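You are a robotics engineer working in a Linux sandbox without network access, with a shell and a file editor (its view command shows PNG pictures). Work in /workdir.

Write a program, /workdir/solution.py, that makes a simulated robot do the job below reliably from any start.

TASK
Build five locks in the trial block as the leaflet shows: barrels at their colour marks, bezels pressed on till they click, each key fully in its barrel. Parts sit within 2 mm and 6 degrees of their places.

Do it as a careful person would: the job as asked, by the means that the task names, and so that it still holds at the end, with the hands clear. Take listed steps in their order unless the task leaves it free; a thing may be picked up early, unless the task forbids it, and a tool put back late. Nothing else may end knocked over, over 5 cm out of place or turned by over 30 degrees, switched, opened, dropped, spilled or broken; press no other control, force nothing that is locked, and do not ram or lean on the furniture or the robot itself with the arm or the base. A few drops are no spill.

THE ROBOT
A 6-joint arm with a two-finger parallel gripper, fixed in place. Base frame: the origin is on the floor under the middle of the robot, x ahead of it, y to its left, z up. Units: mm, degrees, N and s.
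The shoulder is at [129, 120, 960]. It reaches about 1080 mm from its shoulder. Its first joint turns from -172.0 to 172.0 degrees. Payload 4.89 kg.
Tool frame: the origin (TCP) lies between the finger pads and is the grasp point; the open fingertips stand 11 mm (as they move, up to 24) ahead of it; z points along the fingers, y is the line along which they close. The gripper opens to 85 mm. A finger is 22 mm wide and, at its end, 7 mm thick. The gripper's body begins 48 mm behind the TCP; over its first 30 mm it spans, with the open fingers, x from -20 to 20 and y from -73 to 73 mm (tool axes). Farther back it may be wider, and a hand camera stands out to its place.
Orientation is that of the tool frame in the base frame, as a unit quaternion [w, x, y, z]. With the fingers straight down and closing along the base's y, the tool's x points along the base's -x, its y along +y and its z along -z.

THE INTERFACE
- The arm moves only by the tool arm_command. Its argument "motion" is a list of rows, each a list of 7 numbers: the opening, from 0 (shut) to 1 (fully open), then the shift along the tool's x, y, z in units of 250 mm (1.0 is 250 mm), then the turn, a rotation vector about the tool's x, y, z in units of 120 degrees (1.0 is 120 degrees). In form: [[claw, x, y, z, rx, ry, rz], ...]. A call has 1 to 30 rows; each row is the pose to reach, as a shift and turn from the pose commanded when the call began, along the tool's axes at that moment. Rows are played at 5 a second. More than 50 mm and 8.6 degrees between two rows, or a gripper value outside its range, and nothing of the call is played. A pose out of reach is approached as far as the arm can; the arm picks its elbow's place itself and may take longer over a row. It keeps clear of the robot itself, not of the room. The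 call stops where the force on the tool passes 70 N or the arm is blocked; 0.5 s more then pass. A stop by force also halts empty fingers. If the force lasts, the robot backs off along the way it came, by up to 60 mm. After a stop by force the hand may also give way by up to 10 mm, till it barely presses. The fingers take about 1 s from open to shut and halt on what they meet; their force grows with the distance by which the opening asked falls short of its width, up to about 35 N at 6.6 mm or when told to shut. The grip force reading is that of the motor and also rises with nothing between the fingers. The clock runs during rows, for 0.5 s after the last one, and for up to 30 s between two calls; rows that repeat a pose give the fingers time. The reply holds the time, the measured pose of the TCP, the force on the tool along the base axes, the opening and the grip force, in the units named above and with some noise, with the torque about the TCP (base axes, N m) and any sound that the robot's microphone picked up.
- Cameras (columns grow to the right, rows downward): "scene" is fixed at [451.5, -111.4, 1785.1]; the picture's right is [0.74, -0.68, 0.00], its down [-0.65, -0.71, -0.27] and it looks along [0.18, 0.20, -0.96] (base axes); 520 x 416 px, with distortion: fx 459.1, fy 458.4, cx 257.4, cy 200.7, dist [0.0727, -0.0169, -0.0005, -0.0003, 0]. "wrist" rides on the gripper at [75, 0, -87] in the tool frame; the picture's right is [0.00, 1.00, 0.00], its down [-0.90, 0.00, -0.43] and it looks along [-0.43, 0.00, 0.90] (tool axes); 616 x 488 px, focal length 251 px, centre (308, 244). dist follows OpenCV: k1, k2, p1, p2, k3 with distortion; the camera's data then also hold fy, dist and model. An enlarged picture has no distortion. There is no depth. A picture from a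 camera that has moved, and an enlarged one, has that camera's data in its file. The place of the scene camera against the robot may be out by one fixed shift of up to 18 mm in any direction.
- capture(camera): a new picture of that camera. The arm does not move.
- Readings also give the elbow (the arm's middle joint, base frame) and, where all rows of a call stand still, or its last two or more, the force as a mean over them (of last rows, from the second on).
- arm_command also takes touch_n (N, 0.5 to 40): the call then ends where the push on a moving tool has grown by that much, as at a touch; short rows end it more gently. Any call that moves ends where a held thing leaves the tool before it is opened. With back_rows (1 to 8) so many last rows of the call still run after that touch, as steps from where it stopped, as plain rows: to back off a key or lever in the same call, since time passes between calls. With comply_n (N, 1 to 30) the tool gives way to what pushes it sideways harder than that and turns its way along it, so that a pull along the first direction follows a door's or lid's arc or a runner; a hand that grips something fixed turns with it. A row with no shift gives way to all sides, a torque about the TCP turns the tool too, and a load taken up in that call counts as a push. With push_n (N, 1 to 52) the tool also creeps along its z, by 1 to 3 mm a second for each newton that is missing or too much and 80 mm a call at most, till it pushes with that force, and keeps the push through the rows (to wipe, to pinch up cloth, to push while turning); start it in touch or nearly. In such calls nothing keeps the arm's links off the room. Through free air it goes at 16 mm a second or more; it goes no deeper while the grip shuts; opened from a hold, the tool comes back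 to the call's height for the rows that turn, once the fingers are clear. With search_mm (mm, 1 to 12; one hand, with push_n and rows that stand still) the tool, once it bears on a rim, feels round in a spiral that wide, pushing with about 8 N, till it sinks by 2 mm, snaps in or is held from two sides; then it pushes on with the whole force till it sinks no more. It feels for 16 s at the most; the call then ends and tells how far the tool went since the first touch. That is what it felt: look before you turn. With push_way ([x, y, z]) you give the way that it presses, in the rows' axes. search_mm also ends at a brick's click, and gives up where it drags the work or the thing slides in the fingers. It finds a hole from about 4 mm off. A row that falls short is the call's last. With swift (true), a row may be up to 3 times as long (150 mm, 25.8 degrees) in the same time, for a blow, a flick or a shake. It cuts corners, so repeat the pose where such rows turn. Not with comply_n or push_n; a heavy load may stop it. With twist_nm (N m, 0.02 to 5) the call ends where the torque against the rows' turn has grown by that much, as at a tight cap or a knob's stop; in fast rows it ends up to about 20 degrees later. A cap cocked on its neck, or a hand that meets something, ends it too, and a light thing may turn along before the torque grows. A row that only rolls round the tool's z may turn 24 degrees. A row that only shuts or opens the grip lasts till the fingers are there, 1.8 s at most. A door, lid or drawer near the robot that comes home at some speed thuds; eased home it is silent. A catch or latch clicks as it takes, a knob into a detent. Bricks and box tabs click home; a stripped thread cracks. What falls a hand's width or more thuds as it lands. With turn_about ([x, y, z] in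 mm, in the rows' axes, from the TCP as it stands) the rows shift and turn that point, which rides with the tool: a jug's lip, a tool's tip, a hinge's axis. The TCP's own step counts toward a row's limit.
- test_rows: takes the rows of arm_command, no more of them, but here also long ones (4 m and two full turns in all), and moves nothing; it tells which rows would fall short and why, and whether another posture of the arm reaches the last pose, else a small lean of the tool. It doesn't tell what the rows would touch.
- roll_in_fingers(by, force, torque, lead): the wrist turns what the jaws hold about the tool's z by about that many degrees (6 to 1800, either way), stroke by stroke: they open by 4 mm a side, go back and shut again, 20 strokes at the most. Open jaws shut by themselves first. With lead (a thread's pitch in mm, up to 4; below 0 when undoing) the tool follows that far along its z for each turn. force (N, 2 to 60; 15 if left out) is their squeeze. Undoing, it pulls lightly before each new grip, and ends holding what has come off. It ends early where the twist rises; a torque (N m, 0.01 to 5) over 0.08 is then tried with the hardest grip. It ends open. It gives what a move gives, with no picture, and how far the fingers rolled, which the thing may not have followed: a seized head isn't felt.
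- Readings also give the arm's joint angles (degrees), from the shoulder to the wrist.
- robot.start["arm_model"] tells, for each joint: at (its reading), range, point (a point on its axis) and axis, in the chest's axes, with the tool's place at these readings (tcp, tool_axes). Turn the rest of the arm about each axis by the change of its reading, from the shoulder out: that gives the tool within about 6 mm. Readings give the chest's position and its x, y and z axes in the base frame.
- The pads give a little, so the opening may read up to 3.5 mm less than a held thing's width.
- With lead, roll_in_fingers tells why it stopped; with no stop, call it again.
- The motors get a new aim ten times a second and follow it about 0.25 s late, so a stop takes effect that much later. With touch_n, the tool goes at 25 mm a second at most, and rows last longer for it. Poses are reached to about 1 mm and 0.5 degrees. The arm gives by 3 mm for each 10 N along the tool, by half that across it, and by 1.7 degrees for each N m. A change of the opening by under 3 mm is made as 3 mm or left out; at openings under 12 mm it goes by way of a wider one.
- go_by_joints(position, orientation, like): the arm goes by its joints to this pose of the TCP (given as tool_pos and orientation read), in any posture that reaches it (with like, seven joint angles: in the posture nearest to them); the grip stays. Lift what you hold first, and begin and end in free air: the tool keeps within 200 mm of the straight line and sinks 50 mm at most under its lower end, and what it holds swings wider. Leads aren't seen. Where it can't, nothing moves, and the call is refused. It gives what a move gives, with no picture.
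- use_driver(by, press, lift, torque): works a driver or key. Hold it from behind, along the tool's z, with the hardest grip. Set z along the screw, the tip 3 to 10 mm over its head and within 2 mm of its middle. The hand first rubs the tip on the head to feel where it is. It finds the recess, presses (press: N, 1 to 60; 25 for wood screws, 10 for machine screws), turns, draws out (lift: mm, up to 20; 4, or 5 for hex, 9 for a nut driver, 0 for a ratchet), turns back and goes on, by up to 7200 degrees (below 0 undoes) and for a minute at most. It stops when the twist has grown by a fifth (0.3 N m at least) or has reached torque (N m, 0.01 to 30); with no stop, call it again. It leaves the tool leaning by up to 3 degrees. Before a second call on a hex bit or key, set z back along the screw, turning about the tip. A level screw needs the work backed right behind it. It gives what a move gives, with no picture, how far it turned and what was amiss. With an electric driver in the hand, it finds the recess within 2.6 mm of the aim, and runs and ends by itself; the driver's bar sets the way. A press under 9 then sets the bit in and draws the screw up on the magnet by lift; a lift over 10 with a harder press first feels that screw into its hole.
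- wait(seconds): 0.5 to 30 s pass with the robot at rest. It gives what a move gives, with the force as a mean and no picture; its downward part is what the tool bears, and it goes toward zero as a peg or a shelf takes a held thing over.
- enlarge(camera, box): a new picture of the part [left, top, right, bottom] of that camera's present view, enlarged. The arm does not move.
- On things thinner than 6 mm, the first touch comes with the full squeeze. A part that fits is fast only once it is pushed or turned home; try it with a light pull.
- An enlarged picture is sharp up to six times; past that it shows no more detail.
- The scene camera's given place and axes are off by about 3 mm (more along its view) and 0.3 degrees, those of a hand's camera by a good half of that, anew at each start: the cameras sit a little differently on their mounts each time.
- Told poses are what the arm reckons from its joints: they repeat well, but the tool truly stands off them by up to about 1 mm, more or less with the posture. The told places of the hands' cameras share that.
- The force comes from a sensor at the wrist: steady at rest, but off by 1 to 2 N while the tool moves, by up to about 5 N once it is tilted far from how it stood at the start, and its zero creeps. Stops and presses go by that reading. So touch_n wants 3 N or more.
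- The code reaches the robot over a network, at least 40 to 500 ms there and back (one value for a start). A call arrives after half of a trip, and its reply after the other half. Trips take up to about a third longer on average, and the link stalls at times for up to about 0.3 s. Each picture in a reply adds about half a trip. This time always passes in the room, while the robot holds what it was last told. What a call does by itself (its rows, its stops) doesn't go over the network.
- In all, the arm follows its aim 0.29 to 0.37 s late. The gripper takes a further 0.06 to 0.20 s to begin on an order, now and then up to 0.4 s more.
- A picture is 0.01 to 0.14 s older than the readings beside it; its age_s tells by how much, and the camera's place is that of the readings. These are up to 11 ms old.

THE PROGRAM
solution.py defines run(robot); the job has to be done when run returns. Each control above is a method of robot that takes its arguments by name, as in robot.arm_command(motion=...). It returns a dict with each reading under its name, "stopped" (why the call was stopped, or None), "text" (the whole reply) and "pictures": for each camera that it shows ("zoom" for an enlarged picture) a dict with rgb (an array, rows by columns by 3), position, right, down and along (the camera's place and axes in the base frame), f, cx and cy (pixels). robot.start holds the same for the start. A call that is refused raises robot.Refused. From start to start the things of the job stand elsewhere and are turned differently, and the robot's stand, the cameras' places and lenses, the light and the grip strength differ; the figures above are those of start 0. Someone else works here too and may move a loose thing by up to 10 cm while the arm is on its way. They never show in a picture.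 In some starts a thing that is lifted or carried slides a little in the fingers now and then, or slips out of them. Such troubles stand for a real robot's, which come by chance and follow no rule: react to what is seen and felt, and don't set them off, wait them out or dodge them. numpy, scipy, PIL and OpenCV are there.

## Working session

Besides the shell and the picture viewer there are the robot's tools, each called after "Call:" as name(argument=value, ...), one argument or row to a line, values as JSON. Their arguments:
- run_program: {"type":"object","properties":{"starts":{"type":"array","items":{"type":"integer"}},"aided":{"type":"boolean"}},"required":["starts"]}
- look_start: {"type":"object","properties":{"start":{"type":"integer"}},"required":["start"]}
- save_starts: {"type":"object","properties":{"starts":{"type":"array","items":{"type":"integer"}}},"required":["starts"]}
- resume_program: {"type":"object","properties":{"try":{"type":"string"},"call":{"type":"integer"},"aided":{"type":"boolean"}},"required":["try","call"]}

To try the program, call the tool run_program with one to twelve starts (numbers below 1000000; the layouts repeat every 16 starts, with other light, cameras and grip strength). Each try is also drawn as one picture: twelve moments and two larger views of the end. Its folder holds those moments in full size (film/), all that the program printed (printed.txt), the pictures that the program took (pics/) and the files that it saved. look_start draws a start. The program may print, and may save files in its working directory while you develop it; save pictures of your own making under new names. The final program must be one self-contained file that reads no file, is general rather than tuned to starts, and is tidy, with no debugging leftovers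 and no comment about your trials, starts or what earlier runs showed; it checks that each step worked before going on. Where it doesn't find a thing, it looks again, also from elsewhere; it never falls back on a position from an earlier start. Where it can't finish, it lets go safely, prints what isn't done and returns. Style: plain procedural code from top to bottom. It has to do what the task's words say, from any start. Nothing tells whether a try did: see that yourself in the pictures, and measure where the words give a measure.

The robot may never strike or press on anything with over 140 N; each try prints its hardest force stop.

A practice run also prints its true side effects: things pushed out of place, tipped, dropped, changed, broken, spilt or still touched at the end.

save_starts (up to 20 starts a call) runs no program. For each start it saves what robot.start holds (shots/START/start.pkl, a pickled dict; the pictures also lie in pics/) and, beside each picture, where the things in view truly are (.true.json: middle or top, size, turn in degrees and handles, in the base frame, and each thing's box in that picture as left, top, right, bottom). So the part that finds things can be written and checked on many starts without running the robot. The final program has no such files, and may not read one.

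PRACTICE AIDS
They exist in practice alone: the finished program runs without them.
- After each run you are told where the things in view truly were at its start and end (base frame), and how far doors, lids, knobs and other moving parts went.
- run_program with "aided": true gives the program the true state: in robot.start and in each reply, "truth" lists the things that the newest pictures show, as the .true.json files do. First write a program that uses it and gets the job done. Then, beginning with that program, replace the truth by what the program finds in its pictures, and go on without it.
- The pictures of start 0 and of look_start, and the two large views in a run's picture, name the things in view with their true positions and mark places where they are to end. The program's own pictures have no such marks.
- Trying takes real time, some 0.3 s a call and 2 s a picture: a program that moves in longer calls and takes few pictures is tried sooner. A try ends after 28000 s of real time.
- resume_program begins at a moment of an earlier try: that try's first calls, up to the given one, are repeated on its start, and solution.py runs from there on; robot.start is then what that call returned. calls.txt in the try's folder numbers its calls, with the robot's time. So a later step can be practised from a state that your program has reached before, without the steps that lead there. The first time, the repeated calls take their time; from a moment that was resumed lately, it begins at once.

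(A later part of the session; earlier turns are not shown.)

```bash
cd /workdir && cat src/a_head.py src/b_shapes.py src/g_handle.py
```

```text
"""Builds five locks in the trial block: housings, barrels, bezels, then keys.

Things are found by fitting the edges of their known shapes to pictures of the
wrist camera. Poses are 4 x 4 matrices in the base frame, in mm and degrees. A
part's frame has its origin in the middle of its top, z up and x along its
grooves, slot or blade.
"""
import functools
import itertools

import cv2
import numpy as np
from scipy import ndimage
from scipy.spatial.transform import Rotation

X, Y, Z = np.eye(3)
HUES = {"red": 0.0, "yellow": 50.0, "green": 132.0, "blue": 223.0}
COLOURS = (*HUES, "white")

CAMERA_AT = np.array([75.0, 0.0, -87.4])
CAMERA_AXES = np.array([[0, 1, 0], [-0.90358, 0, -0.42842], [-0.42842, 0, 0.90358]])
SIGHT = np.array([-0.08, 0.0, 1.0])    # a line of sight that passes the fingers, in the tool frame
FULL_OPENING = 85.0
ARM_LENGTH, WRIST_ASIDE, WRIST_LINK, WRIST_TO_TCP = 817.0, 133.0, 100.0, 242.0

PITCH = 56.0            # from socket to socket
MARK_AHEAD = 32.2       # from a socket to its colour mark
PLATE_TOP = 14.0        # heights over the table
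SOCKET_TOP = 34.0


class Trouble(Exception):
    """The job cannot go on."""


class Mishap(Exception):
    """An attempt went wrong; its arguments are the reason and the points to look at again."""


# ---------------------------------------------------------------- geometry

def unit(v):
    return v / np.maximum(np.linalg.norm(v, axis=-1, keepdims=True), 1e-9)


def frame(axes=np.eye(3), origin=(0, 0, 0)):
    pose = np.eye(4)
    pose[:3, :3], pose[:3, 3] = axes, origin
    return pose


def shift(v):
    return frame(origin=v)


def turn(v):
    return frame(Rotation.from_rotvec(np.asarray(v, float), degrees=True).as_matrix())


def inverse(pose):
    return frame(pose[:3, :3].T, -pose[:3, 3] @ pose[:3, :3])


def apply(pose, points):
    return np.asarray(points, float) @ pose[:3, :3].T + pose[:3, 3]


def turn_of(pose):
    return Rotation.from_matrix(pose[:3, :3]).as_rotvec(degrees=True)


def angle(a, b):
    return np.degrees(np.arccos(np.clip(unit(a) @ unit(b), -1, 1)))


def heading(v):
    return np.degrees(np.arctan2(v[1], v[0]))


def wrapped(degrees, period=360.0):
    return (degrees + period / 2) % period - period / 2


def lattice(*ticks):
    return np.stack(np.meshgrid(*ticks, indexing="ij"), -1).reshape(-1, len(ticks))


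def span(reach, step):
    return np.arange(-np.round(reach / step), np.round(reach / step) + 1) * step


def hand_down(origin, yaw=0.0):
    """The tool with its fingers down; at yaw 0 the camera is on the robot's side."""
    return shift(origin) @ turn(yaw * Z) @ turn(180 * Y)


def fingertip(opening):
    """How far the fingertips stand ahead of the TCP."""
    return np.sqrt(57.15 ** 2 - (opening / 2 - 5) ** 2) - 32.9


# ---------------------------------------------------------------- shapes
# An edge sample is a row: point, tangent, the normals of the two faces that
# meet there, and whether they meet in a crease. A solid is a tube (inner and
# outer radius, bottom, top) or a box (middle, half sizes).

def edge_rows(points, tangents, first, second, crease):
    columns = np.broadcast_arrays(points, tangents, first, second)
    return np.column_stack([*columns, np.full(len(points), float(crease))])


def line(a, b, first=Z, second=Z, crease=True, step=1.0):
    a, b = np.asarray(a, float), np.asarray(b, float)
    count = max(1, int(np.linalg.norm(b - a) / step))
    points = a + np.outer((np.arange(count) + 0.5) / count, b - a)
    return edge_rows(points, unit(b - a), first, second, crease)


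def outline(corners, z, normal=Z):
    ends = [(*c, z) for c in corners]
    return np.vstack([line(a, b, normal, normal) for a, b in zip(ends, ends[1:] + ends[:1])])


def turned(profile, creases):
    """Edges of a body of revolution; its profile (r, z) runs out over the top and down."""
    profile = np.array(profile, float)
    normals = unit(np.diff(profile, axis=0)[:, ::-1] * [-1, 1])
    rows = []
    for i, (r, z) in enumerate(profile[1:-1], 1):
        a = np.linspace(0, 2 * np.pi, int(2 * np.pi * r), endpoint=False)
        out = np.column_stack([np.cos(a), np.sin(a), 0 * a])
        faces = [n[0] * out + n[1] * Z for n in normals[i - 1:i + 1]]
        rows.append(edge_rows(r * out + z * Z, np.cross(Z, out), *faces, i in creases))
    for (r, top), (r_next, foot), normal in zip(profile, profile[1:], normals):
        if r == r_next and normal[0] > 0 and top - foot > 2:
            for a in np.arange(0, 360, 10):
                out, left, right = (turn((a + d) * Z)[:3, 0] for d in (0, -5, 5))
                rows.append(line(r * out + top * Z, r * out + foot * Z, left, right, False))
    return np.vstack(rows)


def slab(corners, half, rounding=0.0, step=1.0):
    """Edges of a plate with an outline (x, z), clockwise, that reaches from y = -half to half."""
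    corners = np.insert(np.array(corners, float), 1, 0, axis=1)
    ahead = np.roll(corners, -1, axis=0)
    normals = unit(np.cross(ahead - corners, Y))
    rows = []
    for a, b, normal, before in zip(corners, ahead, normals, np.roll(normals, 1, axis=0)):
        for side in (Y, -Y):
            inset = half * side - 0.25 * rounding * (side + normal)
            rows.append(line(a + inset, b + inset, normal, side, step=step))
        flat = (half - rounding) * Y
        rows.append(line(a - flat, a + flat, before, normal, not rounding, step))
    return np.vstack(rows)


def box(x0, x1, y0, y1, z0, z1):
    low, high = np.array([x0, y0, z0], float), np.array([x1, y1, z1], float)
    return (low + high) / 2, np.abs(high - low) / 2


def shape(edges, tubes=(), boxes=(), name="", **facts):
    edges = np.vstack(edges)
    points = edges[:, :3]
    points = points[np.argsort(-np.linalg.norm(points - (points.min(0) + points.max(0)) / 2, axis=1))]
    hull = points[np.unique(np.round(points / 4.5), axis=0, return_index=True)[1]]
    return dict(name=name, edges=edges, hull=hull, tubes=list(tubes), boxes=list(boxes), **facts)


def distance(form, pose, points):
    """Signed distance of points from the solids of a shape."""
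    local = (points - pose[:3, 3]) @ pose[:3, :3]
    least = np.full(local.shape[:-1], np.inf)
    r = np.hypot(local[..., 0], local[..., 1])
    gaps = [np.abs(local - middle) - half for middle, half in form["boxes"]]
    gaps += [np.stack([np.maximum(r - outer, inner - r if inner else -np.inf),
                       np.maximum(local[..., 2] - top, foot - local[..., 2])], -1)
             for inner, outer, foot, top in form["tubes"]]
    for gap in gaps:
        outside = np.sqrt((np.maximum(gap, 0) ** 2).sum(-1))
        least = np.minimum(least, outside + np.minimum(gap.max(-1), 0))
    return least


def mirrored(half):
    """A whole outline from its half with x > 0."""
    return list(half) + [(-x, v) for x, v in reversed(half)]


def fingers(opening):
    """The sides of the fingers that face the wrist camera, in the tool frame."""
    tip, rows, boxes = fingertip(opening), [], []
    for side in (1, -1):
        pad, strip, back, link = side * (opening / 2 + np.array([0, 1.6, 6.6, 12.5]))
        near, far = tip - 38.05, tip - 4.25
        rows += [line((11, y, near), (11, y, far), X, X) for y in (strip, back)]
        rows += [line((11, strip, z), (11, back, z), X, X, step=0.4) for z in (near, far)]
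        boxes += [box(-11.5, 11.5, pad - 0.8 * side, back, -60, tip - 3),
                  box(-13, 9, back, link + 3 * side, -60, tip - 8)]
    return shape(rows, boxes=boxes)


@functools.lru_cache(maxsize=None)
def hand_points(opening):
    """Points on the outside of the fingers, the gripper's body and its camera, in the tool frame."""
    tip, pad = fingertip(opening), opening / 2
    levels = [(tip - k, 11, pad + 6.6) for k in (0, 3, 6)]
    levels += [(tip - k, 11, pad + 13) for k in range(9, 36, 4)]
    levels += [(tip - 38, 14, pad + 20), (tip - 45, 14, pad + 31), (tip - 54, 20, pad + 36)]
    levels += [(z, 20, 64 + opening / 9) for z in (-42, -52, -65, -78)]
    points = []
    for z, x, y in levels:
        half = lattice(np.linspace(-x, x, 7), np.linspace(pad if z > -45 else 5, y, 4), [z])
        points += [half, half * (1, -1, 1)]
    points += [ring(45, z, count=16)[:, :3] for z in range(-80, -200, -20)]
    points.append(CAMERA_AT + lattice(span(20, 10), span(20, 10), (-30, -15, 0, 14)))
    points.append(lattice((-85, -70, -55), span(20, 10), (-135, -110, -90, -72)))
    return np.vstack(points)


def ring(r, z, normal=None, middle=(0, 0), count=12):
    """Samples on a circle, facing along `normal`, else outward."""
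    a = np.linspace(0, 2 * np.pi, count, endpoint=False)
    out = np.column_stack([np.cos(a), np.sin(a), 0 * a])
    facing = out if normal is None else normal
    return edge_rows(r * out + (*middle, z), np.cross(Z, out), facing, facing, True)


def rectangle(x0, x1, y0, y1, z):
    return outline([(x0, y0), (x1, y0), (x1, y1), (x0, y1)], z)[::3]


def stepped(steps, holes=(), trim=()):
    """A fixture of boxes (x0, x1, half length, top) with rows of five holes (x, radius, top)."""
    holes = [(x, y, r, top) for x, r, top in holes for y in span(100, 50)]
    rows = [rectangle(x0, x1, -y, y, top) for x0, x1, y, top in steps]
    rows += [ring(r, top, Z, (x, y), 16) for x, y, r, top in holes]
    return shape([*rows, *trim], boxes=[box(x0, x1, -y, y, 0, top) for x0, x1, y, top in steps], holes=holes)


BORE_ARC = [(6.4 * np.cos(a), 6.4 * np.sin(a)) for a in np.radians(np.linspace(35, 90, 7))]
BORE_HALF = mirrored([(8.2, 3.65), *BORE_ARC[:-1]])
BORE = BORE_HALF + [(-x, -y) for x, y in BORE_HALF]
SLOT = [(3.85, 1.25), (-3.85, 1.25), (-3.85, -1.25), (3.85, -1.25)]
KEY_HEAD = mirrored([(8.6, 0), (10.7, -0.8), (11.6, -3), (12.5, -17.6), (8.5, -23)])
KEY_BLADE = mirrored([(5.1, -23), (5.1, -27), (3.5, -27), (3.5, -34), (2.4, -41.5),
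                      (3.5, -45), (2.4, -52.6), (0.2, -56.3)])
KEY_EYE = mirrored([(4.1, -2.4), (4.1, -5.6)])

MARKS = [rectangle(-42.5, -22, y - 17, y + 17, PLATE_TOP) for y in span(2 * PITCH, PITCH)]
BOLTS = [ring(4.5, PLATE_TOP + 2, Z, middle) for middle in lattice((-36, 12), (-152, 152))]
PLATE = stepped([(-48.5, 24.5, 164.5, PLATE_TOP)], trim=MARKS + BOLTS)
TRAY_FLOOR = (-60, 60, 125, 8)
HOLED_TRAY = stepped([TRAY_FLOOR, (18, 52, 120, 19), (-47, -23, 120, 22)],
                     holes=[(35, 10.25, 19), (-35, 6.5, 22)])
KEY_TRAY = stepped([TRAY_FLOOR, (23, 47, 120, 31)])
KEY_ROW = (35.0, 64.4)   # x and height of the keys' tops in their tray
LEAFLET = shape([line((0, -225, z), (0, 225, z), step=20) for z in span(160, 20) + 160],
                boxes=[box(0, 150, -225, 225, 0, 320)])
LEAFLET_LEAN = turn(24 * Y)

SOCKET = shape(
    [turned([(0, -13.5), (5.7, -13.5), (9.93, -13.5), (9.93, -1.5), (11.33, 0), (14, 0),
             (15, -1), (15, -20), (0, -20)], creases=(1, 3, 4, 5, 6))],
    tubes=[(9.93, 15, -20, -1), (11.33, 14, -2, 0)], name="socket")
HOUSING = shape(
    [turned([(0, 0), (10.7, 0), (11.45, -0.6), (11.45, -2.1), (9.55, -2.1), (9.55, -23.2),
             (8.8, -24), (0, -24)], creases=(1, 2, 3, 6)),
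     outline(BORE, 0), outline(BORE, -24, -Z)],
    tubes=[(0, 11.4, -2, -0.6), (0, 9.5, -23.6, 0)], name="housing", length=24.0, radius=11.5,
    skin=np.vstack([ring(9.6, 0, Z, count=24), ring(9.5, -12), ring(8.3, -24, -Z)]))
BARREL_BODY = turned([(0, 0), (6.9, 0), (7.2, -0.6), (7.2, -3.9), (6.2, -3.9), (6.2, -28.2), (5.4, -29),
                      (4, -29), (4, -30.6), (3.5, -30.6), (3.5, -33), (0, -33)], creases=(1, 3, 4))
BARREL = shape(   # the bare metal mirrors the table, so the coloured cap and its slot count thrice
    [BARREL_BODY, *[BARREL_BODY[BARREL_BODY[:, 2] > -4.1]] * 2, *[outline(SLOT, 0)] * 3],
    tubes=[(0, 7.1, -3.9, -0.2), (0, 6.2, -28.6, 0), (0, 3.5, -33, 0)], name="barrel", length=33.0,
    radius=7.5, skin=np.vstack([ring(4.8, 0, Z, count=24), ring(7.2, -2.2, count=24)]))
BEZEL = shape(
    [turned([(5.93, -1.4), (5.93, 0), (10.5, -0.1), (12.6, -0.9), (13.8, -3), (13.8, -8.6), (13.5, -9.2),
             (12, -9.2), (12, -5.3), (7.3, -5.3), (7.3, -1.4)], creases=(1, 3, 6, 7, 9))],
    tubes=[(12, 13.7, -9, -3), (7.4, 12.5, -5.2, -1), (6, 10, -1.4, -0.1)], name="bezel", length=9.2,
    radius=13.8, skin=np.vstack([ring(8.5, 0, Z, count=24), ring(13.8, -5), ring(10, -5.3, -Z)]))
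KEY = shape(
    [slab(KEY_HEAD, 3, rounding=1.0), slab(KEY_BLADE, 1)]
    + [line((a[0], y, a[1]), (b[0], y, b[1]), y / 3 * Y, y / 3 * Y)
       for a, b in zip(KEY_EYE, KEY_EYE[1:] + KEY_EYE[:1]) for y in (3, -3)],
    boxes=[box(-11.4, 11.4, -2.8, 2.8, -19, -0.8), box(-8.5, 8.5, -2.8, 2.8, -22.8, -0.2),
           box(-2.4, 2.4, -1, 1, -53, -22)], name="key", length=56.4, radius=12.5,
    skin=np.vstack([line((-8, 0, 0), (8, 0, 0))]
                   + [line((-8, y, -12), (8, y, -12), y / 3 * Y, y / 3 * Y) for y in (3, -3)]))
PARTS = (HOUSING, BARREL, BEZEL, KEY)


def grip(hold, width, sinks, tilts=span(70, 5), sides=(0, -5, 5, -8.5, 8.5)):
    """Where a part may be gripped.

    hold: how far under its top. width: what lies between the pads. sinks: how far the fingertips
    may reach past the hold. tilts: of the tool against the part's axis. sides: the pads' offsets.
    """
    return dict(hold=hold, width=width, sinks=sinks, tilts=tilts, sides=sides)


# seat: the height of a part's top over the socket's when it is home. travel: how far it goes in.
# proud: how far short of home it stays till it is pressed. guided: how far short it may be let
# go. flats: the turns about its axis at which it lies squarely between the pads.
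FROM_BELOW = np.r_[-180:-84:5, 85:180:5]
HOUSING.update(seat=9.1, travel=15.0, proud=0.0, guided=10.0, flats=np.arange(22.5, 360, 45),
               grips=[grip(1.2, 22.9, (5.5, 3.5)), grip(17, 19.1, (4, 1), FROM_BELOW, (0,))])
BARREL.update(seat=13.0, travel=29.0, proud=0.0, guided=17.0, flats=np.arange(11.25, 360, 22.5),
              grips=[grip(2.3, 14.5, (3.5, 2)), grip(18, 12.4, (4, 1), FROM_BELOW, (0,))])
BEZEL.update(seat=14.9, travel=6.2, proud=1.3, guided=1.6, flats=np.arange(0, 360, 15),
             grips=[grip(5.3, 27.6, (2.2, 1), span(180, 5)), grip(7.3, 27.6, (2.2, 1), FROM_BELOW)])
KEY.update(seat=40.1, travel=29.4, proud=0.0, guided=22.0, flats=(90, 270),
           grips=[grip(11, 24.0, (7, 4, 1.8, 0.3), span(120, 5))])


# ---------------------------------------------------------------- planning a grasp

def seat(job, form, place, yaw=90):
    """The pose of a part that is home."""
    return job["sockets"][place] @ shift(form["seat"] * Z) @ turn(yaw * Z)


def is_upright(pose):
    return pose[2, 2] > 0.995


def awkwardness(tools):
    """Grows with the tool's lean and with its turn away from the robot."""
    lean = np.degrees(np.arccos(np.clip(-tools[..., 2, 2], -1, 1))) / 20
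    return lean + lean ** 2 + (np.degrees(np.arctan2(tools[..., 0, 1], tools[..., 1, 1])) / 90) ** 2


def near_things(job, point, but=()):
    return [thing for thing in things(job, but) if distance(*thing, point) < 65]


def fingers_fit(job, tool, width, spare, obstacles):
< truncated lines 339-345 >
... this pose."""
    points = hand_points(40)
    return (arm_fits(job, tool, obstacles) and arm_fits(job, shift(70 * Z) @ tool, [])
            and gap(job, apply(tool, points[points[:, 2] < -35]), obstacles, 8) > 6)


def release_height(job, tool, width, most, obstacles):
    """How far short of its goal a part must be let go for the fingers to stay clear, or None."""
    return next((short for short in (0, 1.5, 3, 4.5, 6, 9, 12, 15, 18)
                 if short <= most and fingers_fit(job, shift(short * Z) @ tool, width, 7, obstacles)), None)


def grasps(part):
    """The ways to come at a part from above, the handiest first, as (cost, grip, the hand at its hold)."""
    form, pose, options = part["form"], part["pose"], []
    if form is KEY or abs(pose[2, 2]) > 0.995:
        spins = [(0, spin) for spin in form["flats"]]
        spins += [(4, spin + 22.5) for spin in form["flats"] if form is HOUSING]
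    else:
        spins = [(0, heading(pose[2, :3]) + spin + back) for spin in span(24, 12) for back in (0, 180)]
    for rank, how in enumerate(form["grips"]):
        for (cost, spin), tilt in itertools.product(spins, how["tilts"]):
            hand = turn(spin * Z) @ shift(-how["hold"] * Z) @ turn((180 + tilt) * Y)
            tool = pose @ hand
            if tool[2, 2] < -0.55 and abs(tool[2, 1]) < 0.45:
                options.append((cost + awkwardness(tool) + 10 * abs(tool[2, 1]) + 3 * rank, how, hand))
    return sorted(options, key=lambda option: option[0])


def plan(job, part, goals, any_spin, early=0.0):
    """The best way to take a part to one of the goals, or None.

    With any_spin the fingers close along a goal's x, however the part is turned about its own axis.
    The part may be let go `early` mm short.
    """
    everything, goals, best = things(job, [part]), np.array(goals), dict(cost=np.inf)
    here, there = (near_things(job, pose[:3, 3], [part]) for pose in (part["pose"], goals[0]))
    for cost, how, hand in grasps(part):
        width, ends = how["width"], goals @ turn(-heading(hand[:3, 1]) * any_spin * Z)
        costs = cost + 1.3 * awkwardness(ends @ hand)
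        reach = hand @ shift(-fingertip(width) * Z)
        if costs.min() > best["cost"] or not body_fits(job, part["pose"] @ reach, everything):
            continue
        k = next((k for k in np.argsort(costs) if costs[k] < best["cost"] and (ends[k] @ hand)[2, 2] < -0.3
                  and body_fits(job, shift(early / 2 * Z) @ ends[k] @ reach, everything)), None)
        for (rank, sink), side in itertools.product(enumerate(how["sinks"]), () if k is None else how["sides"]):
            total, grasp = costs[k] + 1.5 * rank + abs(side) / 4, reach @ shift((side, 0, sink))
            tool = part["pose"] @ grasp
            if total > best["cost"] or not fingers_fit(job, tool, width, 5, here):
                continue
            short = release_height(job, ends[k] @ grasp, width, early, there)
            spare = next(spare for spare in (15, 11, 8, 5) if fingers_fit(job, tool, width, spare, here))
            total += (15 - spare) / 3 + (np.inf if short is None else short / 6)
            if total < best["cost"]:
                best = dict(cost=total, grasp=grasp, width=width, spare=max(spare - 3, 5), goal=ends[k])
    return best if "grasp" in best else None


def free_spots(job):
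    """Places on the table with the most room round them."""
    spots = apply(job["block"], lattice(np.arange(-200, 60, 20), span(400, 20), [0]))
    clear = np.min([distance(form, pose, spots + 4 * Z) for form, pose in things(job)], axis=0)
    merit = np.minimum(clear, 80) - 0.1 * np.abs(np.linalg.norm((spots - job["base"])[:, :2], axis=1) - 680)
    for _ in range(3):
        best = spots[merit.argmax()]
        merit[np.linalg.norm(spots - best, axis=1) < 100] = -np.inf
        yield best


def laid(form, spot, tilt, yaws=range(0, 360, 30)):
    """Poses in which a part rests on a spot of the table, its top tilted from upright toward each yaw."""
    pose = turn(tilt * Y) @ turn(90 * Z) @ shift(form["length"] / 2 * Z)
    pose = shift(-apply(pose, form["hull"])[:, 2].min() * Z) @ pose
    return [shift(spot) @ turn(yaw * Z) @ pose @ turn(spin * Z) for yaw in yaws for spin in (0, 180)]


def way_home(job, part, place):
    """The best way to take a part straight to its place, or None."""
    form = part["form"]
    if form is HOUSING and part["pose"][2, 2] < 0.8:
        return None     # held aslant by its thin flange, it would jam in the socket
    goals = [shift(form["proud"] * Z) @ seat(job, form, place, yaw)
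             for yaw in (range(0, 360, 15) if form is BEZEL else (90, -90))]
    return plan(job, part, goals, form is BEZEL, form["guided"] - 1.6)


def way_upright(job, part, spots):
    """The best way to stand a part on one of these spots, or None."""
    ways = (plan(job, part, laid(part["form"], spot, 0), True) for spot in spots if part["form"] is not KEY)
    return next(filter(None, ways), None)


def way_lying(job, part, spots, place):
    """A way to lay a part on one of these spots, if possible so that it can be taken on from there."""
    any_way = None
    for yaw, spot in itertools.product((90, -90, 45, -45, 135, -135), spots):
        way = plan(job, part, laid(part["form"], spot, 88, [yaw]), part["form"] is not KEY)
        moved = way and dict(part, pose=way["goal"])
        if way and (way_home(job, moved, place) or way_upright(job, moved, spots)):
            return way
        any_way = any_way or way
    return any_way


# ---------------------------------------------------------------- taking and putting

def descend(job, target, force=4):
    """Goes down slowly to the target; tells whether a touch ended it early."""
    return bool(move(job, target, 2.5, touch_n=force)["stopped"])


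def push(job, force, rows=5, **options):
    """Presses straight down with this force."""
    play(job, [job["aim"]] * rows, push_n=force, push_way=[float(v) for v in -job["aim"][2, :3]], **options)


def close_on(job, tool, width):
    """Goes down round a part and shuts the fingers on it."""
    spare, above = job["grip"] - width, job["aim"]
    if move(job, shift(16 * Z) @ tool, touch_n=6)["stopped"] or descend(job, tool):
        if job["tool"][2, 3] > tool[2, 3] + 3:
            move(job, above)
            raise Mishap("the fingers met something on their way down", tool[:3, 3])
        move(job, shift(1.1 * Z) @ job["tool"])
    opening = set_grip(job, 0)
    if not -4.5 < opening - width < 2:
        set_grip(job, max(opening, width) + spare)
        move(job, above)
        raise Mishap("the fingers did not close on the part", tool[:3, 3])


def pick(job, part, way, views):
    """Grips a part, after a last look at it."""
    form, middle = part["form"], middle_of(part["form"], part["pose"])
    job["grip"] = way["width"] + way["spare"]
    travel(job, shift(45 * Z) @ part["pose"] @ way["grasp"])
    view = look(job, middle, 75)
    seen = refined(job, views + [view], form, part["pose"], (1, 1, 0.15, 0.3, 0.3, 5), [part])
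    shown = match([view], form, seen["pose"], lattice(*[span(1, 0.25)] * 3), others=things(job, [part])[1:])
    if shown.max() < 0.22:
        forget(job, part)
        raise Mishap(f"a {form['name']} is no longer where it was", middle)
    hold = apply(way["grasp"], (0, 0, fingertip(way["width"])))
    tool = shift(apply(seen["pose"], hold) - apply(part["pose"], hold)) @ part["pose"] @ way["grasp"]
    close_on(job, tool, way["width"])
    landed = apply(inverse(job["tool"]), tool[:3, 3]) * (1, 0, 1)
    job["held"] = dict(part, pose=shift(landed) @ inverse(way["grasp"]), width=way["width"], origin=seen["pose"])
    forget(job, part)


def likeliest_hold(view, form, pose, pads):
    """The pose of a held part that matches best, if it may have slid between the pads and swung about them."""
    slides, guesses = lattice(span(10, 0.5), [0], span(10, 0.5)), []
    for tilt in span(30, 3):
        swung = pads @ turn(tilt * Y) @ inverse(pads) @ pose
        scores = match([view], form, swung, slides @ pads[:3, :3].T, grain=0.4, most=250)
        scores -= 0.01 * np.linalg.norm(slides, axis=1) + 0.003 * abs(tilt)
        guesses.append((scores.max(), shift(pads[:3, :3] @ slides[scores.argmax()]) @ swung))
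    return max(guesses, key=lambda guess: guess[0])[1]


def measure_hold(job, view):
    """Finds how the held part sits in the fingers; tells whether it has moved there."""
    held, pads = job["held"], view["tool"] @ shift((fingertip(job["held"]["width"]) - 4) * Z)
    form, expected = held["form"], view["tool"] @ held["pose"]

    def fitted(pose, *leeway):
        both = np.kron(np.eye(2), pads[:3, :3])
        own_axis = np.r_[0, 0, 0, pose[:3, 2]] * (form is not KEY) * 10
        stiffness = both @ np.diag(1 / np.square(leeway)) @ both.T + np.outer(own_axis, own_axis)
        pose = fit([view], form, pose, (1.2, 0.9, 0.7, 0.5, 0.35, 0.25), stiffness)
        return match([view], form, pose)[0], pose

    guess = likeliest_hold(view, form, expected, pads)
    top_shows = angle(guess[:3, 2], view["at"] - guess[:3, 3]) < 68
    if form in (HOUSING, BARREL) and top_shows and not is_upright(held["origin"]):
        spins = heading(pads[:3, 1] @ guess[:3, :3]) - 90 - form["flats"]
        spun = best_spin([view], form, guess, [spin for spin in wrapped(spins) if abs(spin) < 95])
        guess = likeliest_hold(view, form, expected @ inverse(guess) @ spun, pads)
    score, pose = fitted(expected, 0.3, 0.4, 0.6, 0.7, 1.2, 1.5)
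    moved_score, moved_pose = fitted(guess, 1.5, 0.4, 1.5, 1, 4, 2)
    moved = moved_score > max(score + 0.08, 0.3)
    if moved or score > 0.2:
        held["pose"] = inverse(view["tool"]) @ (moved_pose if moved else pose)
    return moved


def aim(job, goal, under=None):
    """Brings the held part over its goal and gives the tool's pose there, corrected by a picture."""
    held = job["held"]
    form = held["form"]
    hover = shift((form["travel"] + 20) * Z) @ goal
    for _ in range(3):
        travel(job, hover @ inverse(held["pose"]))
        view = look(job, middle_of(form, hover) - 8 * Z, 95)
        if not measure_hold(job, view):
            break
    if under is not None:
        others = [(form, view["tool"] @ held["pose"]), *(t for t in things(job)[1:] if t[1] is not under[1])]
        seen = fit([view], *under, (1.2, 0.8, 0.5, 0.35, 0.25), (0.3, 0.3, 0.1, 0.01, 0.01, 3), others)
        if match([view], under[0], seen, others=others)[0] > 0.3:
            goal = shift((seen[:3, 3] - under[1][:3, 3]) * (1, 1, 0)) @ goal
    return goal @ inverse(held["pose"])


PECKS = ([(0, 0), (-1, 0), (1, 0)], [(0, 0), (0, 1), (0, -1), (-2, 0), (2, 0)],
         [(0, 0), (-1, 1), (1, -1), (1, 1), (-1, -1), (-3, 0), (3, 0)])


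def insert(job, goal, under):
    """Lowers the held part into its place; where it meets the rim, it lifts and tries a little aside."""
    form, width = job["held"]["form"], job["held"]["width"]
    clear, low_enough = shift((form["travel"] + 4.5) * Z), form["guided"]
    for pecks in PECKS:
        tool = aim(job, goal, under)
        short = release_height(job, tool, width, form["guided"] - 1.6, near_things(job, goal[:3, 3]))
        if short is None or not body_fits(job, shift(short * Z) @ tool, things(job)):
            break
        for aside in pecks:
            there = shift(np.array(aside) @ [np.cross(Z, tool[:3, 1]), tool[:3, 1]]) @ tool
            move(job, clear @ there, touch_n=6)
            descend(job, shift((short or -0.8) * Z) @ there)
            height = job["tool"][2, 3] - tool[2, 3]
            if form is BEZEL:   # it sinks so little that only the rim's own height tells
                low_enough = max(low_enough, min(height, 5) - 1.7)
            elif (short + 1.5 < height or form is KEY) and height < form["travel"] - 1.8:
                push(job, 15 if form is KEY else 7, rows=10)
                push(job, 1, rows=3)
            if job["tool"][2, 3] - tool[2, 3] < low_enough:
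                return
            move(job, clear @ there)
    raise Mishap(f"a {form['name']} does not go in")


def let_go(job):
    width, job["held"] = job["held"]["width"], None
    set_grip(job, width + 7)
    move(job, shift(40 * Z) @ job["aim"], 20)


def set_down(job, goal):
    """Puts the held part down gently."""
    form, colour = job["held"]["form"], job["held"]["colour"]
    tool = aim(job, goal)
    move(job, shift((form["travel"] + 6) * Z) @ tool, touch_n=6)
    descend(job, shift(-5 * Z) @ tool)
    let_go(job)
    job["parts"].append(dict(form=form, pose=goal, colour=colour, score=0.4, place=None))


def empty_hand(job):
    """Stands the held part on a free spot, or else puts it back, or else down where it is."""
    held = job["held"]
    form, grasp, obstacles = held["form"], inverse(held["pose"]), things(job)
    goals = [goal for spot in free_spots(job) for goal in laid(form, spot, 0) if form is not KEY]
    goals = (goal for goal in sorted(goals, key=lambda goal: awkwardness(goal @ grasp))
             if body_fits(job, goal @ grasp, obstacles) and fingers_fit(job, goal @ grasp, held["width"], 7, obstacles))
    try:
        set_down(job, next(goals, held["origin"]))
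    finally:
        if job["held"]:
            descend(job, shift(-150 * Z) @ job["aim"])
            let_go(job)


def press(job, part):
    """Presses a part home with the shut fingers; tells whether it clicked."""
    top, clicks = part["pose"][:3, 3], job["clicks"]
    outward = unit((top - job["base"]) * (1, 1, 0))
    tools = [shift(top) @ turn(lean * np.cross(outward, Z)) @ hand_down(fingertip(0) * Z) for lean in range(0, 30, 3)]
    tool = next((tool for tool in tools if arm_fits(job, tool, things(job))), tools[0])
    job["grip"] = 0.0
    travel(job, shift(22 * Z) @ tool)
    set_grip(job, 0)
    descend(job, shift(-2 * Z) @ tool)
    for force in (28, 42):
        if job["clicks"] == clicks:
            push(job, force, rows=7)
    push(job, 1, rows=3)
    move(job, shift(30 * Z) @ tool, 15)
    job["grip"] = 50.0
    return job["clicks"] > clicks


def straighten(job, part, place):
    """Turns a housing or barrel in its place, without lifting it, till it lies along the block."""
    form, how = part["form"], part["form"]["grips"][0]
    error = wrapped(heading(part["pose"][:3, 0]) - heading(job["block"][:3, 1]), 180)
    back = shift(part["pose"][:3, 3]) @ turn(-error * Z) @ shift(-part["pose"][:3, 3])
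    depth = shift((how["hold"] + how["sinks"][0] - fingertip(how["width"])) * -Z)
    tools = [part["pose"] @ turn(spin * Z) @ depth @ turn(180 * Y) for spin in form["flats"]]
    tool = min(tools, key=lambda tool: awkwardness(tool) + awkwardness(back @ tool))
    job["grip"] = how["width"] + 4.5
    travel(job, shift(25 * Z) @ tool)
    close_on(job, tool, how["width"])
    play(job, straight(job["aim"], back @ job["aim"]) + [back @ job["aim"]])
    set_grip(job, how["width"] + 6)
    move(job, shift(30 * Z) @ job["aim"], 20)
```

```bash
cd /workdir && sed -n 20,34p src/g_handle.py; cat src/c_fit.py src/c_motion.py
```

```text
def near_things(job, point, but=()):
    return [thing for thing in things(job, but) if distance(*thing, point) < 65]


def fingers_fit(job, tool, width, spare, obstacles):
    """Whether the fingers are clear of the obstacles, both shut on a part and open by `spare` more."""
    points = np.vstack([hand_points(width), hand_points(width + spare)])
    return gap(job, apply(tool, points[points[:, 2] >= -35]), obstacles, 1) > 0.9


def body_fits(job, tool, obstacles):
    """Whether the gripper's body and the arm can come down to this pose."""
    points = hand_points(40)
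    return (arm_fits(job, tool, obstacles) and arm_fits(job, shift(70 * Z) @ tool, [])
            and gap(job, apply(tool, points[points[:, 2] < -35]), obstacles, 8) > 6)

# ---------------------------------------------------------------- pictures and edge fitting

def view_of(picture, position=None):
    """A picture with its camera's data."""
    u, _, vt = np.linalg.svd([picture["right"], picture["down"], picture["along"]])
    rgb = np.asarray(picture["rgb"], np.uint8)
    return dict(rgb=rgb, axes=u @ vt, f=float(picture["f"]), fields={}, hiders=[],
                at=np.array(picture["position"] if position is None else position, float),
                centre=np.array([picture["cx"], picture["cy"]]) - 0.5)


def project(view, points):
    local = (points - view["at"]) @ view["axes"].T
    return view["f"] * local[..., :2] / np.maximum(local[..., 2:], 1) + view["centre"]


def on_level(view, pixels, z):
    """Where the rays of some pixels meet the height z."""
    flat = (np.asarray(pixels) - view["centre"]) / view["f"]
    rays = flat @ view["axes"][:2] + view["axes"][2]
    return view["at"] + rays * (z - view["at"][2]) / np.minimum(rays[..., 2:], -1e-3)


def in_picture(view, pixels, margin=3):
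    return ((pixels > margin) & (pixels < np.array(view["rgb"].shape[1::-1]) - 1 - margin)).all(-1)


def mm_per_pixel(view, point):
    return max((point - view["at"]) @ view["axes"][2], 1) / view["f"]


def sample(image, pixels):
    """Values of an image at a table of pixels."""
    values = cv2.remap(image, pixels.astype(np.float32), None, cv2.INTER_LINEAR)
    return values.reshape(*pixels.shape[:2], -1)


def toned(view):
    """The picture, smoothed, on a scale on which dark and light edges weigh alike."""
    if "toned" not in view["fields"]:
        tones = 16 * np.sqrt(view["rgb"].astype(np.float32) + 8)
        view["fields"]["toned"] = cv2.GaussianBlur(tones, (0, 0), 0.8)
    return view["fields"]["toned"]


def edge_field(view, shrink, blur):
    """Edge directions as doubled angles, of length 1 on a clear edge."""
    if (shrink, blur) not in view["fields"]:
        small = cv2.resize(toned(view), None, fx=1 / shrink, fy=1 / shrink, interpolation=cv2.INTER_AREA)
        gx, gy = (cv2.Sobel(small, -1, *d) / 8 for d in ((1, 0), (0, 1)))
        xx, yy, xy = (gx * gx).sum(2), (gy * gy).sum(2), (gx * gy).sum(2)
        field = np.dstack([xx - yy, 2 * xy]) / (xx + yy + 14)[..., None]
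        view["fields"][shrink, blur] = cv2.GaussianBlur(field, (0, 0), blur) if blur else field
    return view["fields"][shrink, blur]


SIGHT_STEPS = np.array([0.7, 1.3, 2, 3, 4.5, 6, 8, 10, 13, 16, 20, 25, 31, 38, 46, 55])


def seen_edges(view, form, pose, others=(), most=None):
    """Points and tangents, in the shape's frame, of the edges that this view shows."""
    rows = form["edges"]
    sight = apply(inverse(pose), view["at"]) - rows[:, :3]
    first, second = (sight * rows[:, 6:9]).sum(1) > 0, (sight * rows[:, 9:12]).sum(1) > 0
    rows = rows[(first != second) | (first & (rows[:, 12] > 0))]
    if most:
        rows = rows[np.linspace(0, len(rows) - 1, min(len(rows), most)).astype(int)]
    points = apply(pose, rows[:, :3])
    rays = points[:, None] + SIGHT_STEPS[:, None] * unit(view["at"] - points)[:, None]
    clear = np.ones(len(rows), bool)
    for other, place in [(form, pose), *others, *view["hiders"]]:
        if other is form or distance(other, place, pose[:3, 3]) < 70:
            clear &= (distance(other, place, rays) > -0.15).all(1)
    return rows[clear, :3], rows[clear, 3:6]


def scan(view, form, pose, offsets, grain, blur=0.0, others=(), most=None):
    """How well the edges match with the shape shifted by each offset, and which share is in view.

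    Edges along the chief direction and across it count apart, so a straight line scores little.
    """
    points, tangents = seen_edges(view, form, pose, others, most)
    if len(points) < 8:
        return np.zeros(len(offsets)), np.zeros(len(offsets))
    points = apply(pose, points)
    shrink = max(1, int(round(grain / mm_per_pixel(view, pose[:3, 3]))))
    way = unit(project(view, points + 0.05 * tangents @ pose[:3, :3].T) - project(view, points))
    wanted = np.column_stack([way[:, 1] ** 2 - way[:, 0] ** 2, -2 * way[:, 0] * way[:, 1]])
    lens = np.vstack([view["f"] * view["axes"][:2] + np.outer(view["centre"] + 0.5, view["axes"][2]),
                      shrink * view["axes"][2]])
    here = ((points - view["at"]) @ lens.T).astype(np.float32)
    moved = (offsets @ lens.T).astype(np.float32)
    depth = moved[:, 2:] + here[:, 2]
    u, v = ((moved[:, k:k + 1] + here[:, k]) / depth - 0.5 for k in (0, 1))
    field = edge_field(view, shrink, blur)
    inside = ((u > 0) & (v > 0) & (u < field.shape[1] - 1) & (v < field.shape[0] - 1)).mean(1)
    found = cv2.remap(field, u, v, cv2.INTER_LINEAR).reshape(len(offsets), -1)
    chief = wanted @ wanted.sum(0) > 0
    halves = [(wanted * half[:, None]).ravel() / max(half.sum(), 4) for half in (chief, ~chief)]
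    scores = found @ np.float32(halves).T
    return 0.8 * scores.min(1) + 0.2 * scores.max(1), inside


def match(views, form, pose, offsets=np.zeros((1, 3)), grain=0.25, least=0.6, **options):
    """The mean edge match over the views; where under `least` views show the shape it fades."""
    total = np.zeros((2, len(offsets)))
    for view, first in itertools.product(views, range(0, len(offsets), 8000)):
        total[:, first:first + 8000] += scan(view, form, pose, offsets[first:first + 8000], grain, **options)
    return total[0] / np.maximum(total[1], least)


def nearest_edges(view, pixels, normals, reach):
    """For each pixel the offset along its normal to the best edge within reach, and its weight."""
    steps = span(reach + 1.5, 0.5 if reach < 6 else 1.0)
    across = normals[:, ::-1] * [1, -1]
    lines = pixels[:, None] + steps[:, None] * normals[:, None]
    tones = sum(sample(toned(view), lines + k * across[:, None]) for k in (-1.5, 0, 1.5)) / 3
    slope = np.linalg.norm(tones[:, 4:] - tones[:, :-4], axis=2) / (steps[4] - steps[0])
    before, middle, after = slope[:, :-2], slope[:, 1:-1], slope[:, 2:]
    steps = steps[3:-3]
    merit = ((middle >= before) & (middle > after)) * middle / (middle + 8) * np.exp(-(steps / reach) ** 2)
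    best = np.arange(len(pixels)), merit.argmax(1)
    a, b, c = before[best], middle[best], after[best]
    fine = np.clip(0.5 * (a - c) / np.minimum(a - 2 * b + c, -1e-6), -0.5, 0.5)
    weight = (merit[best] > 0) * in_picture(view, pixels, reach + 2) * b ** 2 / (b ** 2 + 16)
    return steps[best[1]] + fine * (steps[1] - steps[0]), weight


FREE = (20, 20, 20, 30, 30, 30)
UPRIGHT = (20, 20, 20, 0.01, 0.01, 30)
SHIFT_ONLY = (20, 20, 20, 0.01, 0.01, 0.01)


def fit(views, form, pose, reaches, leeway=FREE, others=(), expected=None):
    """Moves a pose till the shape's edges lie on the pictures' edges.

    reaches: how far (mm) edges are looked for in each round. leeway: how far the pose may
    stray from the expected one, along and about the base axes (or as a 6 x 6 stiffness).
    """
    expected = pose if expected is None else expected
    prior = np.asarray(leeway, float) if np.ndim(leeway) == 2 else np.diag(1 / np.square(leeway))
    for reach in reaches:
        slopes, gaps, weights, widths = [np.zeros((0, 6))], [[]], [[]], [[]]
        for view in views:
            points, tangents = seen_edges(view, form, pose, others)
            if len(points) < 8:
                continue
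            points = apply(pose, points)
            pixels = project(view, points)
            way = project(view, points + 0.05 * tangents @ pose[:3, :3].T) - pixels
            normals = unit(way)[:, ::-1] * [1, -1]
            pixel_reach = max(1.6, reach / mm_per_pixel(view, pose[:3, 3]))
            gap, weight = nearest_edges(view, pixels, normals, pixel_reach)
            slope = np.column_stack([((project(view, points + 0.01 * d) - pixels) * normals).sum(1) / 0.01
                                     for d in (X, Y, Z)])
            slopes.append(np.hstack([slope, np.radians(np.cross(points - pose[:3, 3], slope))]))
            gaps.append(gap)
            weights.append(weight / (1 + (pixel_reach / 2.5) ** 2 + (0.3 / mm_per_pixel(view, pose[:3, 3])) ** 2))
            widths.append(np.full(len(gap), pixel_reach / 2.5))
        slopes, gaps, weights, widths = (np.concatenate(a) for a in (slopes, gaps, weights, widths))
        strayed = np.r_[pose[:3, 3] - expected[:3, 3], turn_of(pose @ inverse(expected))]
        step = np.zeros(6)
        for _ in range(4):
            w = weights / (1 + ((gaps - slopes @ step) / widths) ** 2) / 3
            step = np.linalg.solve(slopes.T @ (slopes * w[:, None]) + prior,
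                                   slopes.T @ (w * gaps) - prior @ strayed)
        pose = frame(turn(step[3:])[:3, :3] @ pose[:3, :3], pose[:3, 3] + step[:3])
    return pose


# ---------------------------------------------------------------- moving and looking

def note(job, reply):
    w, x, y, z = reply["orientation"]
    job["tool"] = frame(Rotation.from_quat([x, y, z, w]).as_matrix(), reply["tool_pos"])
    job["reply"] = reply
    job["clicks"] += sum("snap" in text or "click" in text
                         for text in reply["text"].splitlines() if text.startswith("heard"))
    return reply


def between(a, b, share):
    return frame(turn(share * turn_of(b @ inverse(a)))[:3, :3] @ a[:3, :3],
                 a[:3, 3] + share * (b[:3, 3] - a[:3, 3]))


def straight(a, b, step=45.0, swing=8.0):
    """Poses for the rows that lead from a to b."""
    count = max(np.linalg.norm(b[:3, 3] - a[:3, 3]) / step,
                np.linalg.norm(turn_of(b @ inverse(a))) / swing, 1)
    count = int(np.ceil(count))
    return [between(a, b, (k + 1) / count) for k in range(count)]


def rows_for(job, poses):
    steps = [inverse(job["aim"]) @ pose for pose in poses]
    return [[job["grip"] / FULL_OPENING, *map(float, s[:3, 3] / 250), *map(float, turn_of(s) / 120)]
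            for s in steps]


def play(job, poses, **options):
    """Runs the tool through these poses and keeps track of the pose that is commanded."""
    while poses:
        poses = straight(job["aim"], poses[0], 48, 8.3)[:-1] + poses
        chunk, poses = poses[:30], poses[30:]
        reply = note(job, job["robot"].arm_command(motion=rows_for(job, chunk), **options))
        off = np.linalg.norm(job["tool"][:3, 3] - chunk[-1][:3, 3])
        free = np.linalg.norm(reply["ft_force"]) < 6
        share = 1 if reply["stopped"] or "push_n" in options or (free and off > 1.1) else 0.25 * free
        job["aim"] = between(chunk[-1], job["tool"], share)
        if reply["stopped"] and job["held"] and "touch_n" not in options:
            note(job, job["robot"].wait(seconds=0.7))
        if job["held"] and job["reply"]["opening"] < job["held"]["width"] - 5:
            held, job["held"] = job["held"], None
            raise Mishap(f"a {held['form']['name']} slipped out of the fingers", (job["tool"] @ held["pose"])[:3, 3])
        if reply["stopped"]:
            break
    return reply


def move(job, target, step=45.0, **options):
    return play(job, straight(job["aim"], target, step), **options)


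def set_grip(job, opening):
    job["grip"] = float(np.clip(opening, 0, FULL_OPENING))
    return play(job, [job["aim"]] * 2)["opening"]


def posture(job, tool):
    """For a pose of the tool: how far the arm is stretched, its last joint's angle, its wrist's joints."""
    wrist = apply(tool, (0, 0, -WRIST_TO_TCP))
    out = wrist - job["base"]
    bearing = heading(out) - np.degrees(np.arcsin(WRIST_ASIDE / max(np.hypot(*out[:2]), WRIST_ASIDE)))
    across = turn(bearing * Z)[:3, 1]
    link = unit(np.cross(tool[:3, 2], across))
    first = wrist - WRIST_LINK * link - WRIST_ASIDE * across
    roll = np.degrees(np.arctan2(link @ tool[:3, 1], -link @ tool[:3, 0]))
    return np.linalg.norm(first - job["base"]) / ARM_LENGTH, roll, np.array([wrist, wrist - WRIST_LINK * link, first])


def things(job, but=()):
    """All that is known to stand on the table, as (shape, pose)."""
    parts = [(p["form"], p["pose"]) for p in job["parts"] if not any(p is other for other in but)]
    return [job["leaflet"], *job["fixtures"], *((SOCKET, pose) for pose in job["sockets"]), *parts]


def gap(job, points, obstacles, enough=10.0):
    """The least distance of some points from the table and the obstacles, up to `enough`."""
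    least = min(enough, points[:, 2].min() - job["block"][2, 3])
    for form, pose in obstacles:
        near = points[np.abs(points - pose[:3, 3]).max(1) < 60 + enough] if form["name"] else points
        if len(near):
            least = min(least, distance(form, pose, near).min())
    return least


def arm_fits(job, tool, obstacles):
    stretch, roll, joints = posture(job, tool)
    return 0.4 < stretch < 0.98 and abs(roll) < 165 and gap(job, joints, obstacles, 70) > 62


def moving_points(job):
    """Points on the hand and on what it holds, in the tool frame."""
    held = job["held"]
    if held is None:
        return hand_points(job["grip"])
    return np.vstack([hand_points(held["width"]), apply(held["pose"], held["form"]["hull"])])


def raised(job, tool, height):
    """The tool straight above this pose, with nothing of it lower than `height` over the table."""
    return shift(max(job["block"][2, 3] + height - apply(tool, moving_points(job))[:, 2].min(), 0) * Z) @ tool


def swept(job, a, b, step):
    """Poses for the rows from a to b, such that the last joint turns evenly, within its range."""
    swing = np.cross(a[:3, 2], b[:3, 2])
    swing = unit(swing) * angle(a[:3, 2], b[:3, 2])
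    rolls = posture(job, a)[1], posture(job, b)[1]
    for count in itertools.count(1):
        poses = [a]
        for share in np.arange(1, count + 1) / count:
            pose = frame(turn(share * swing)[:3, :3] @ a[:3, :3], between(a, b, share)[:3, 3])
            poses.append(pose @ turn((np.interp(share, (0, 1), rolls) - posture(job, pose)[1]) * Z))
        if all(len(straight(p, q, step)) == 1 for p, q in zip(poses, poses[1:])):
            return poses[1:]


def travel(job, target):
    """Goes up, across what stands in between (round the leaflet, if need be) and down to the target."""
    obstacles, points, ahead = things(job), moving_points(job), job["block"][:3, 0]
    step = 25.0 if job["held"] else 45.0
    for detour, height in itertools.product((False, True), (46, 60, 80, 100, 125, 150)):
        ends = [raised(job, pose, height) for pose in (job["aim"], target)]
        fronts = [shift(-detour * max((p[:3, 3] - job["block"][:3, 3]) @ ahead + 60, 0) * ahead) @ p for p in ends]
        path = (straight(ends[0], fronts[0], step) * detour + swept(job, *fronts, step)
                + straight(fronts[1], ends[1], step) * detour)
        checks = [between(a, b, share) for a, b in zip(ends[:1] + path, path) for share in (0.5, 1)]
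        if all(gap(job, apply(pose, points), obstacles, 15) > 14 for pose in checks):
            break
    up, down = (straight(a, b, step) + [b] if np.linalg.norm(a - b) > 0.1 else [] for a, b in
                ((job["aim"], ends[0]), (ends[1], target)))
    reply = play(job, up + path + path[-1:] * bool(down) + down[:-1])
    if reply["stopped"] or np.linalg.norm(job["tool"][:3, 3] - target[:3, 3]) > 8:
        raise Mishap("the arm did not get where it was sent", job["tool"][:3, 3])


def viewpoint(job, point, away, least_lean=0, side=None):
    """A pose of the tool from which the camera sees the point, as steeply as the arm and the room allow.

    The hand leans to the given side, else toward the robot.
    """
    sides = (-job["block"][:3, 0], job["base"] - point) if side is None else (side,)
    upright, obstacles = hand_down((0, 0, 0)) @ shift(-CAMERA_AT - away * SIGHT), things(job)
    for lean, way in itertools.product(range(least_lean, 60, 5), sides):
        tool = shift(point) @ turn(lean * unit(np.cross(Z, way))) @ upright
        if (arm_fits(job, tool, obstacles)
                and gap(job, apply(tool, hand_points(job["grip"])), obstacles, 30) > 25):
            return tool
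    return None


def wrist_view(job, picture):
    """A wrist picture, placed by the tool's reading and the camera's measured mount."""
    view = view_of(picture)
    view["tool"] = frame(view["axes"].T @ CAMERA_AXES, job["tool"][:3, 3])
    view["at"] = apply(view["tool"], job["camera_at"])
    view["hiders"] = [(fingers(job["reply"]["opening"]), view["tool"])]
    return view


def look(job, point, width):
    """An enlarged wrist picture round a point, about `width` mm across."""
    whole = job["robot"].start["pictures"]["wrist"]
    size = np.array(whole["rgb"].shape[1::-1])
    camera = dict(at=apply(job["tool"], job["camera_at"]), axes=CAMERA_AXES @ job["tool"][:3, :3].T,
                  f=whole["f"], centre=size / 2)
    half = size / 2 * np.clip(width / mm_per_pixel(camera, point) / size[0], 1 / 6, 0.9)
    middle = np.clip(project(camera, point), half, size - half)
    reply = job["robot"].enlarge(camera="wrist", box=[float(v) for v in (*middle - half, *middle + half)])
    return wrist_view(job, reply["pictures"]["zoom"])


def views_from(job, point, away, width, leans=(0,), side=None):
    """Pictures of a point, taken with the hand at several leans."""
    job["grip"], views = max(job["grip"], 50.0), []
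    for lean in leans:
        tool = viewpoint(job, point, away, lean, side)
        if tool is not None:
            travel(job, tool)
            views.append(look(job, point, width))
    return views


def measure_camera_mount(job):
    """Finds where the wrist camera truly sits, from the fingers in its picture."""
    form = fingers(set_grip(job, 40))
    view = look(job, apply(job["tool"], (11, 0, 0)), 75)
    view["hiders"] = []
    offsets = lattice(span(6, 0.4), span(6, 0.4), span(9, 0.5))
    best = offsets[match([view], form, view["tool"], offsets, grain=0.4).argmax()]
    seen = fit([view], form, shift(best) @ view["tool"], (0.6, 0.4, 0.3, 0.2), SHIFT_ONLY)
    if match([view], form, seen)[0] < 0.4:
        raise Trouble("the fingers are not seen in the wrist camera")
    job["camera_at"] = job["camera_at"] - apply(inverse(view["tool"]), seen[:3, 3])
```

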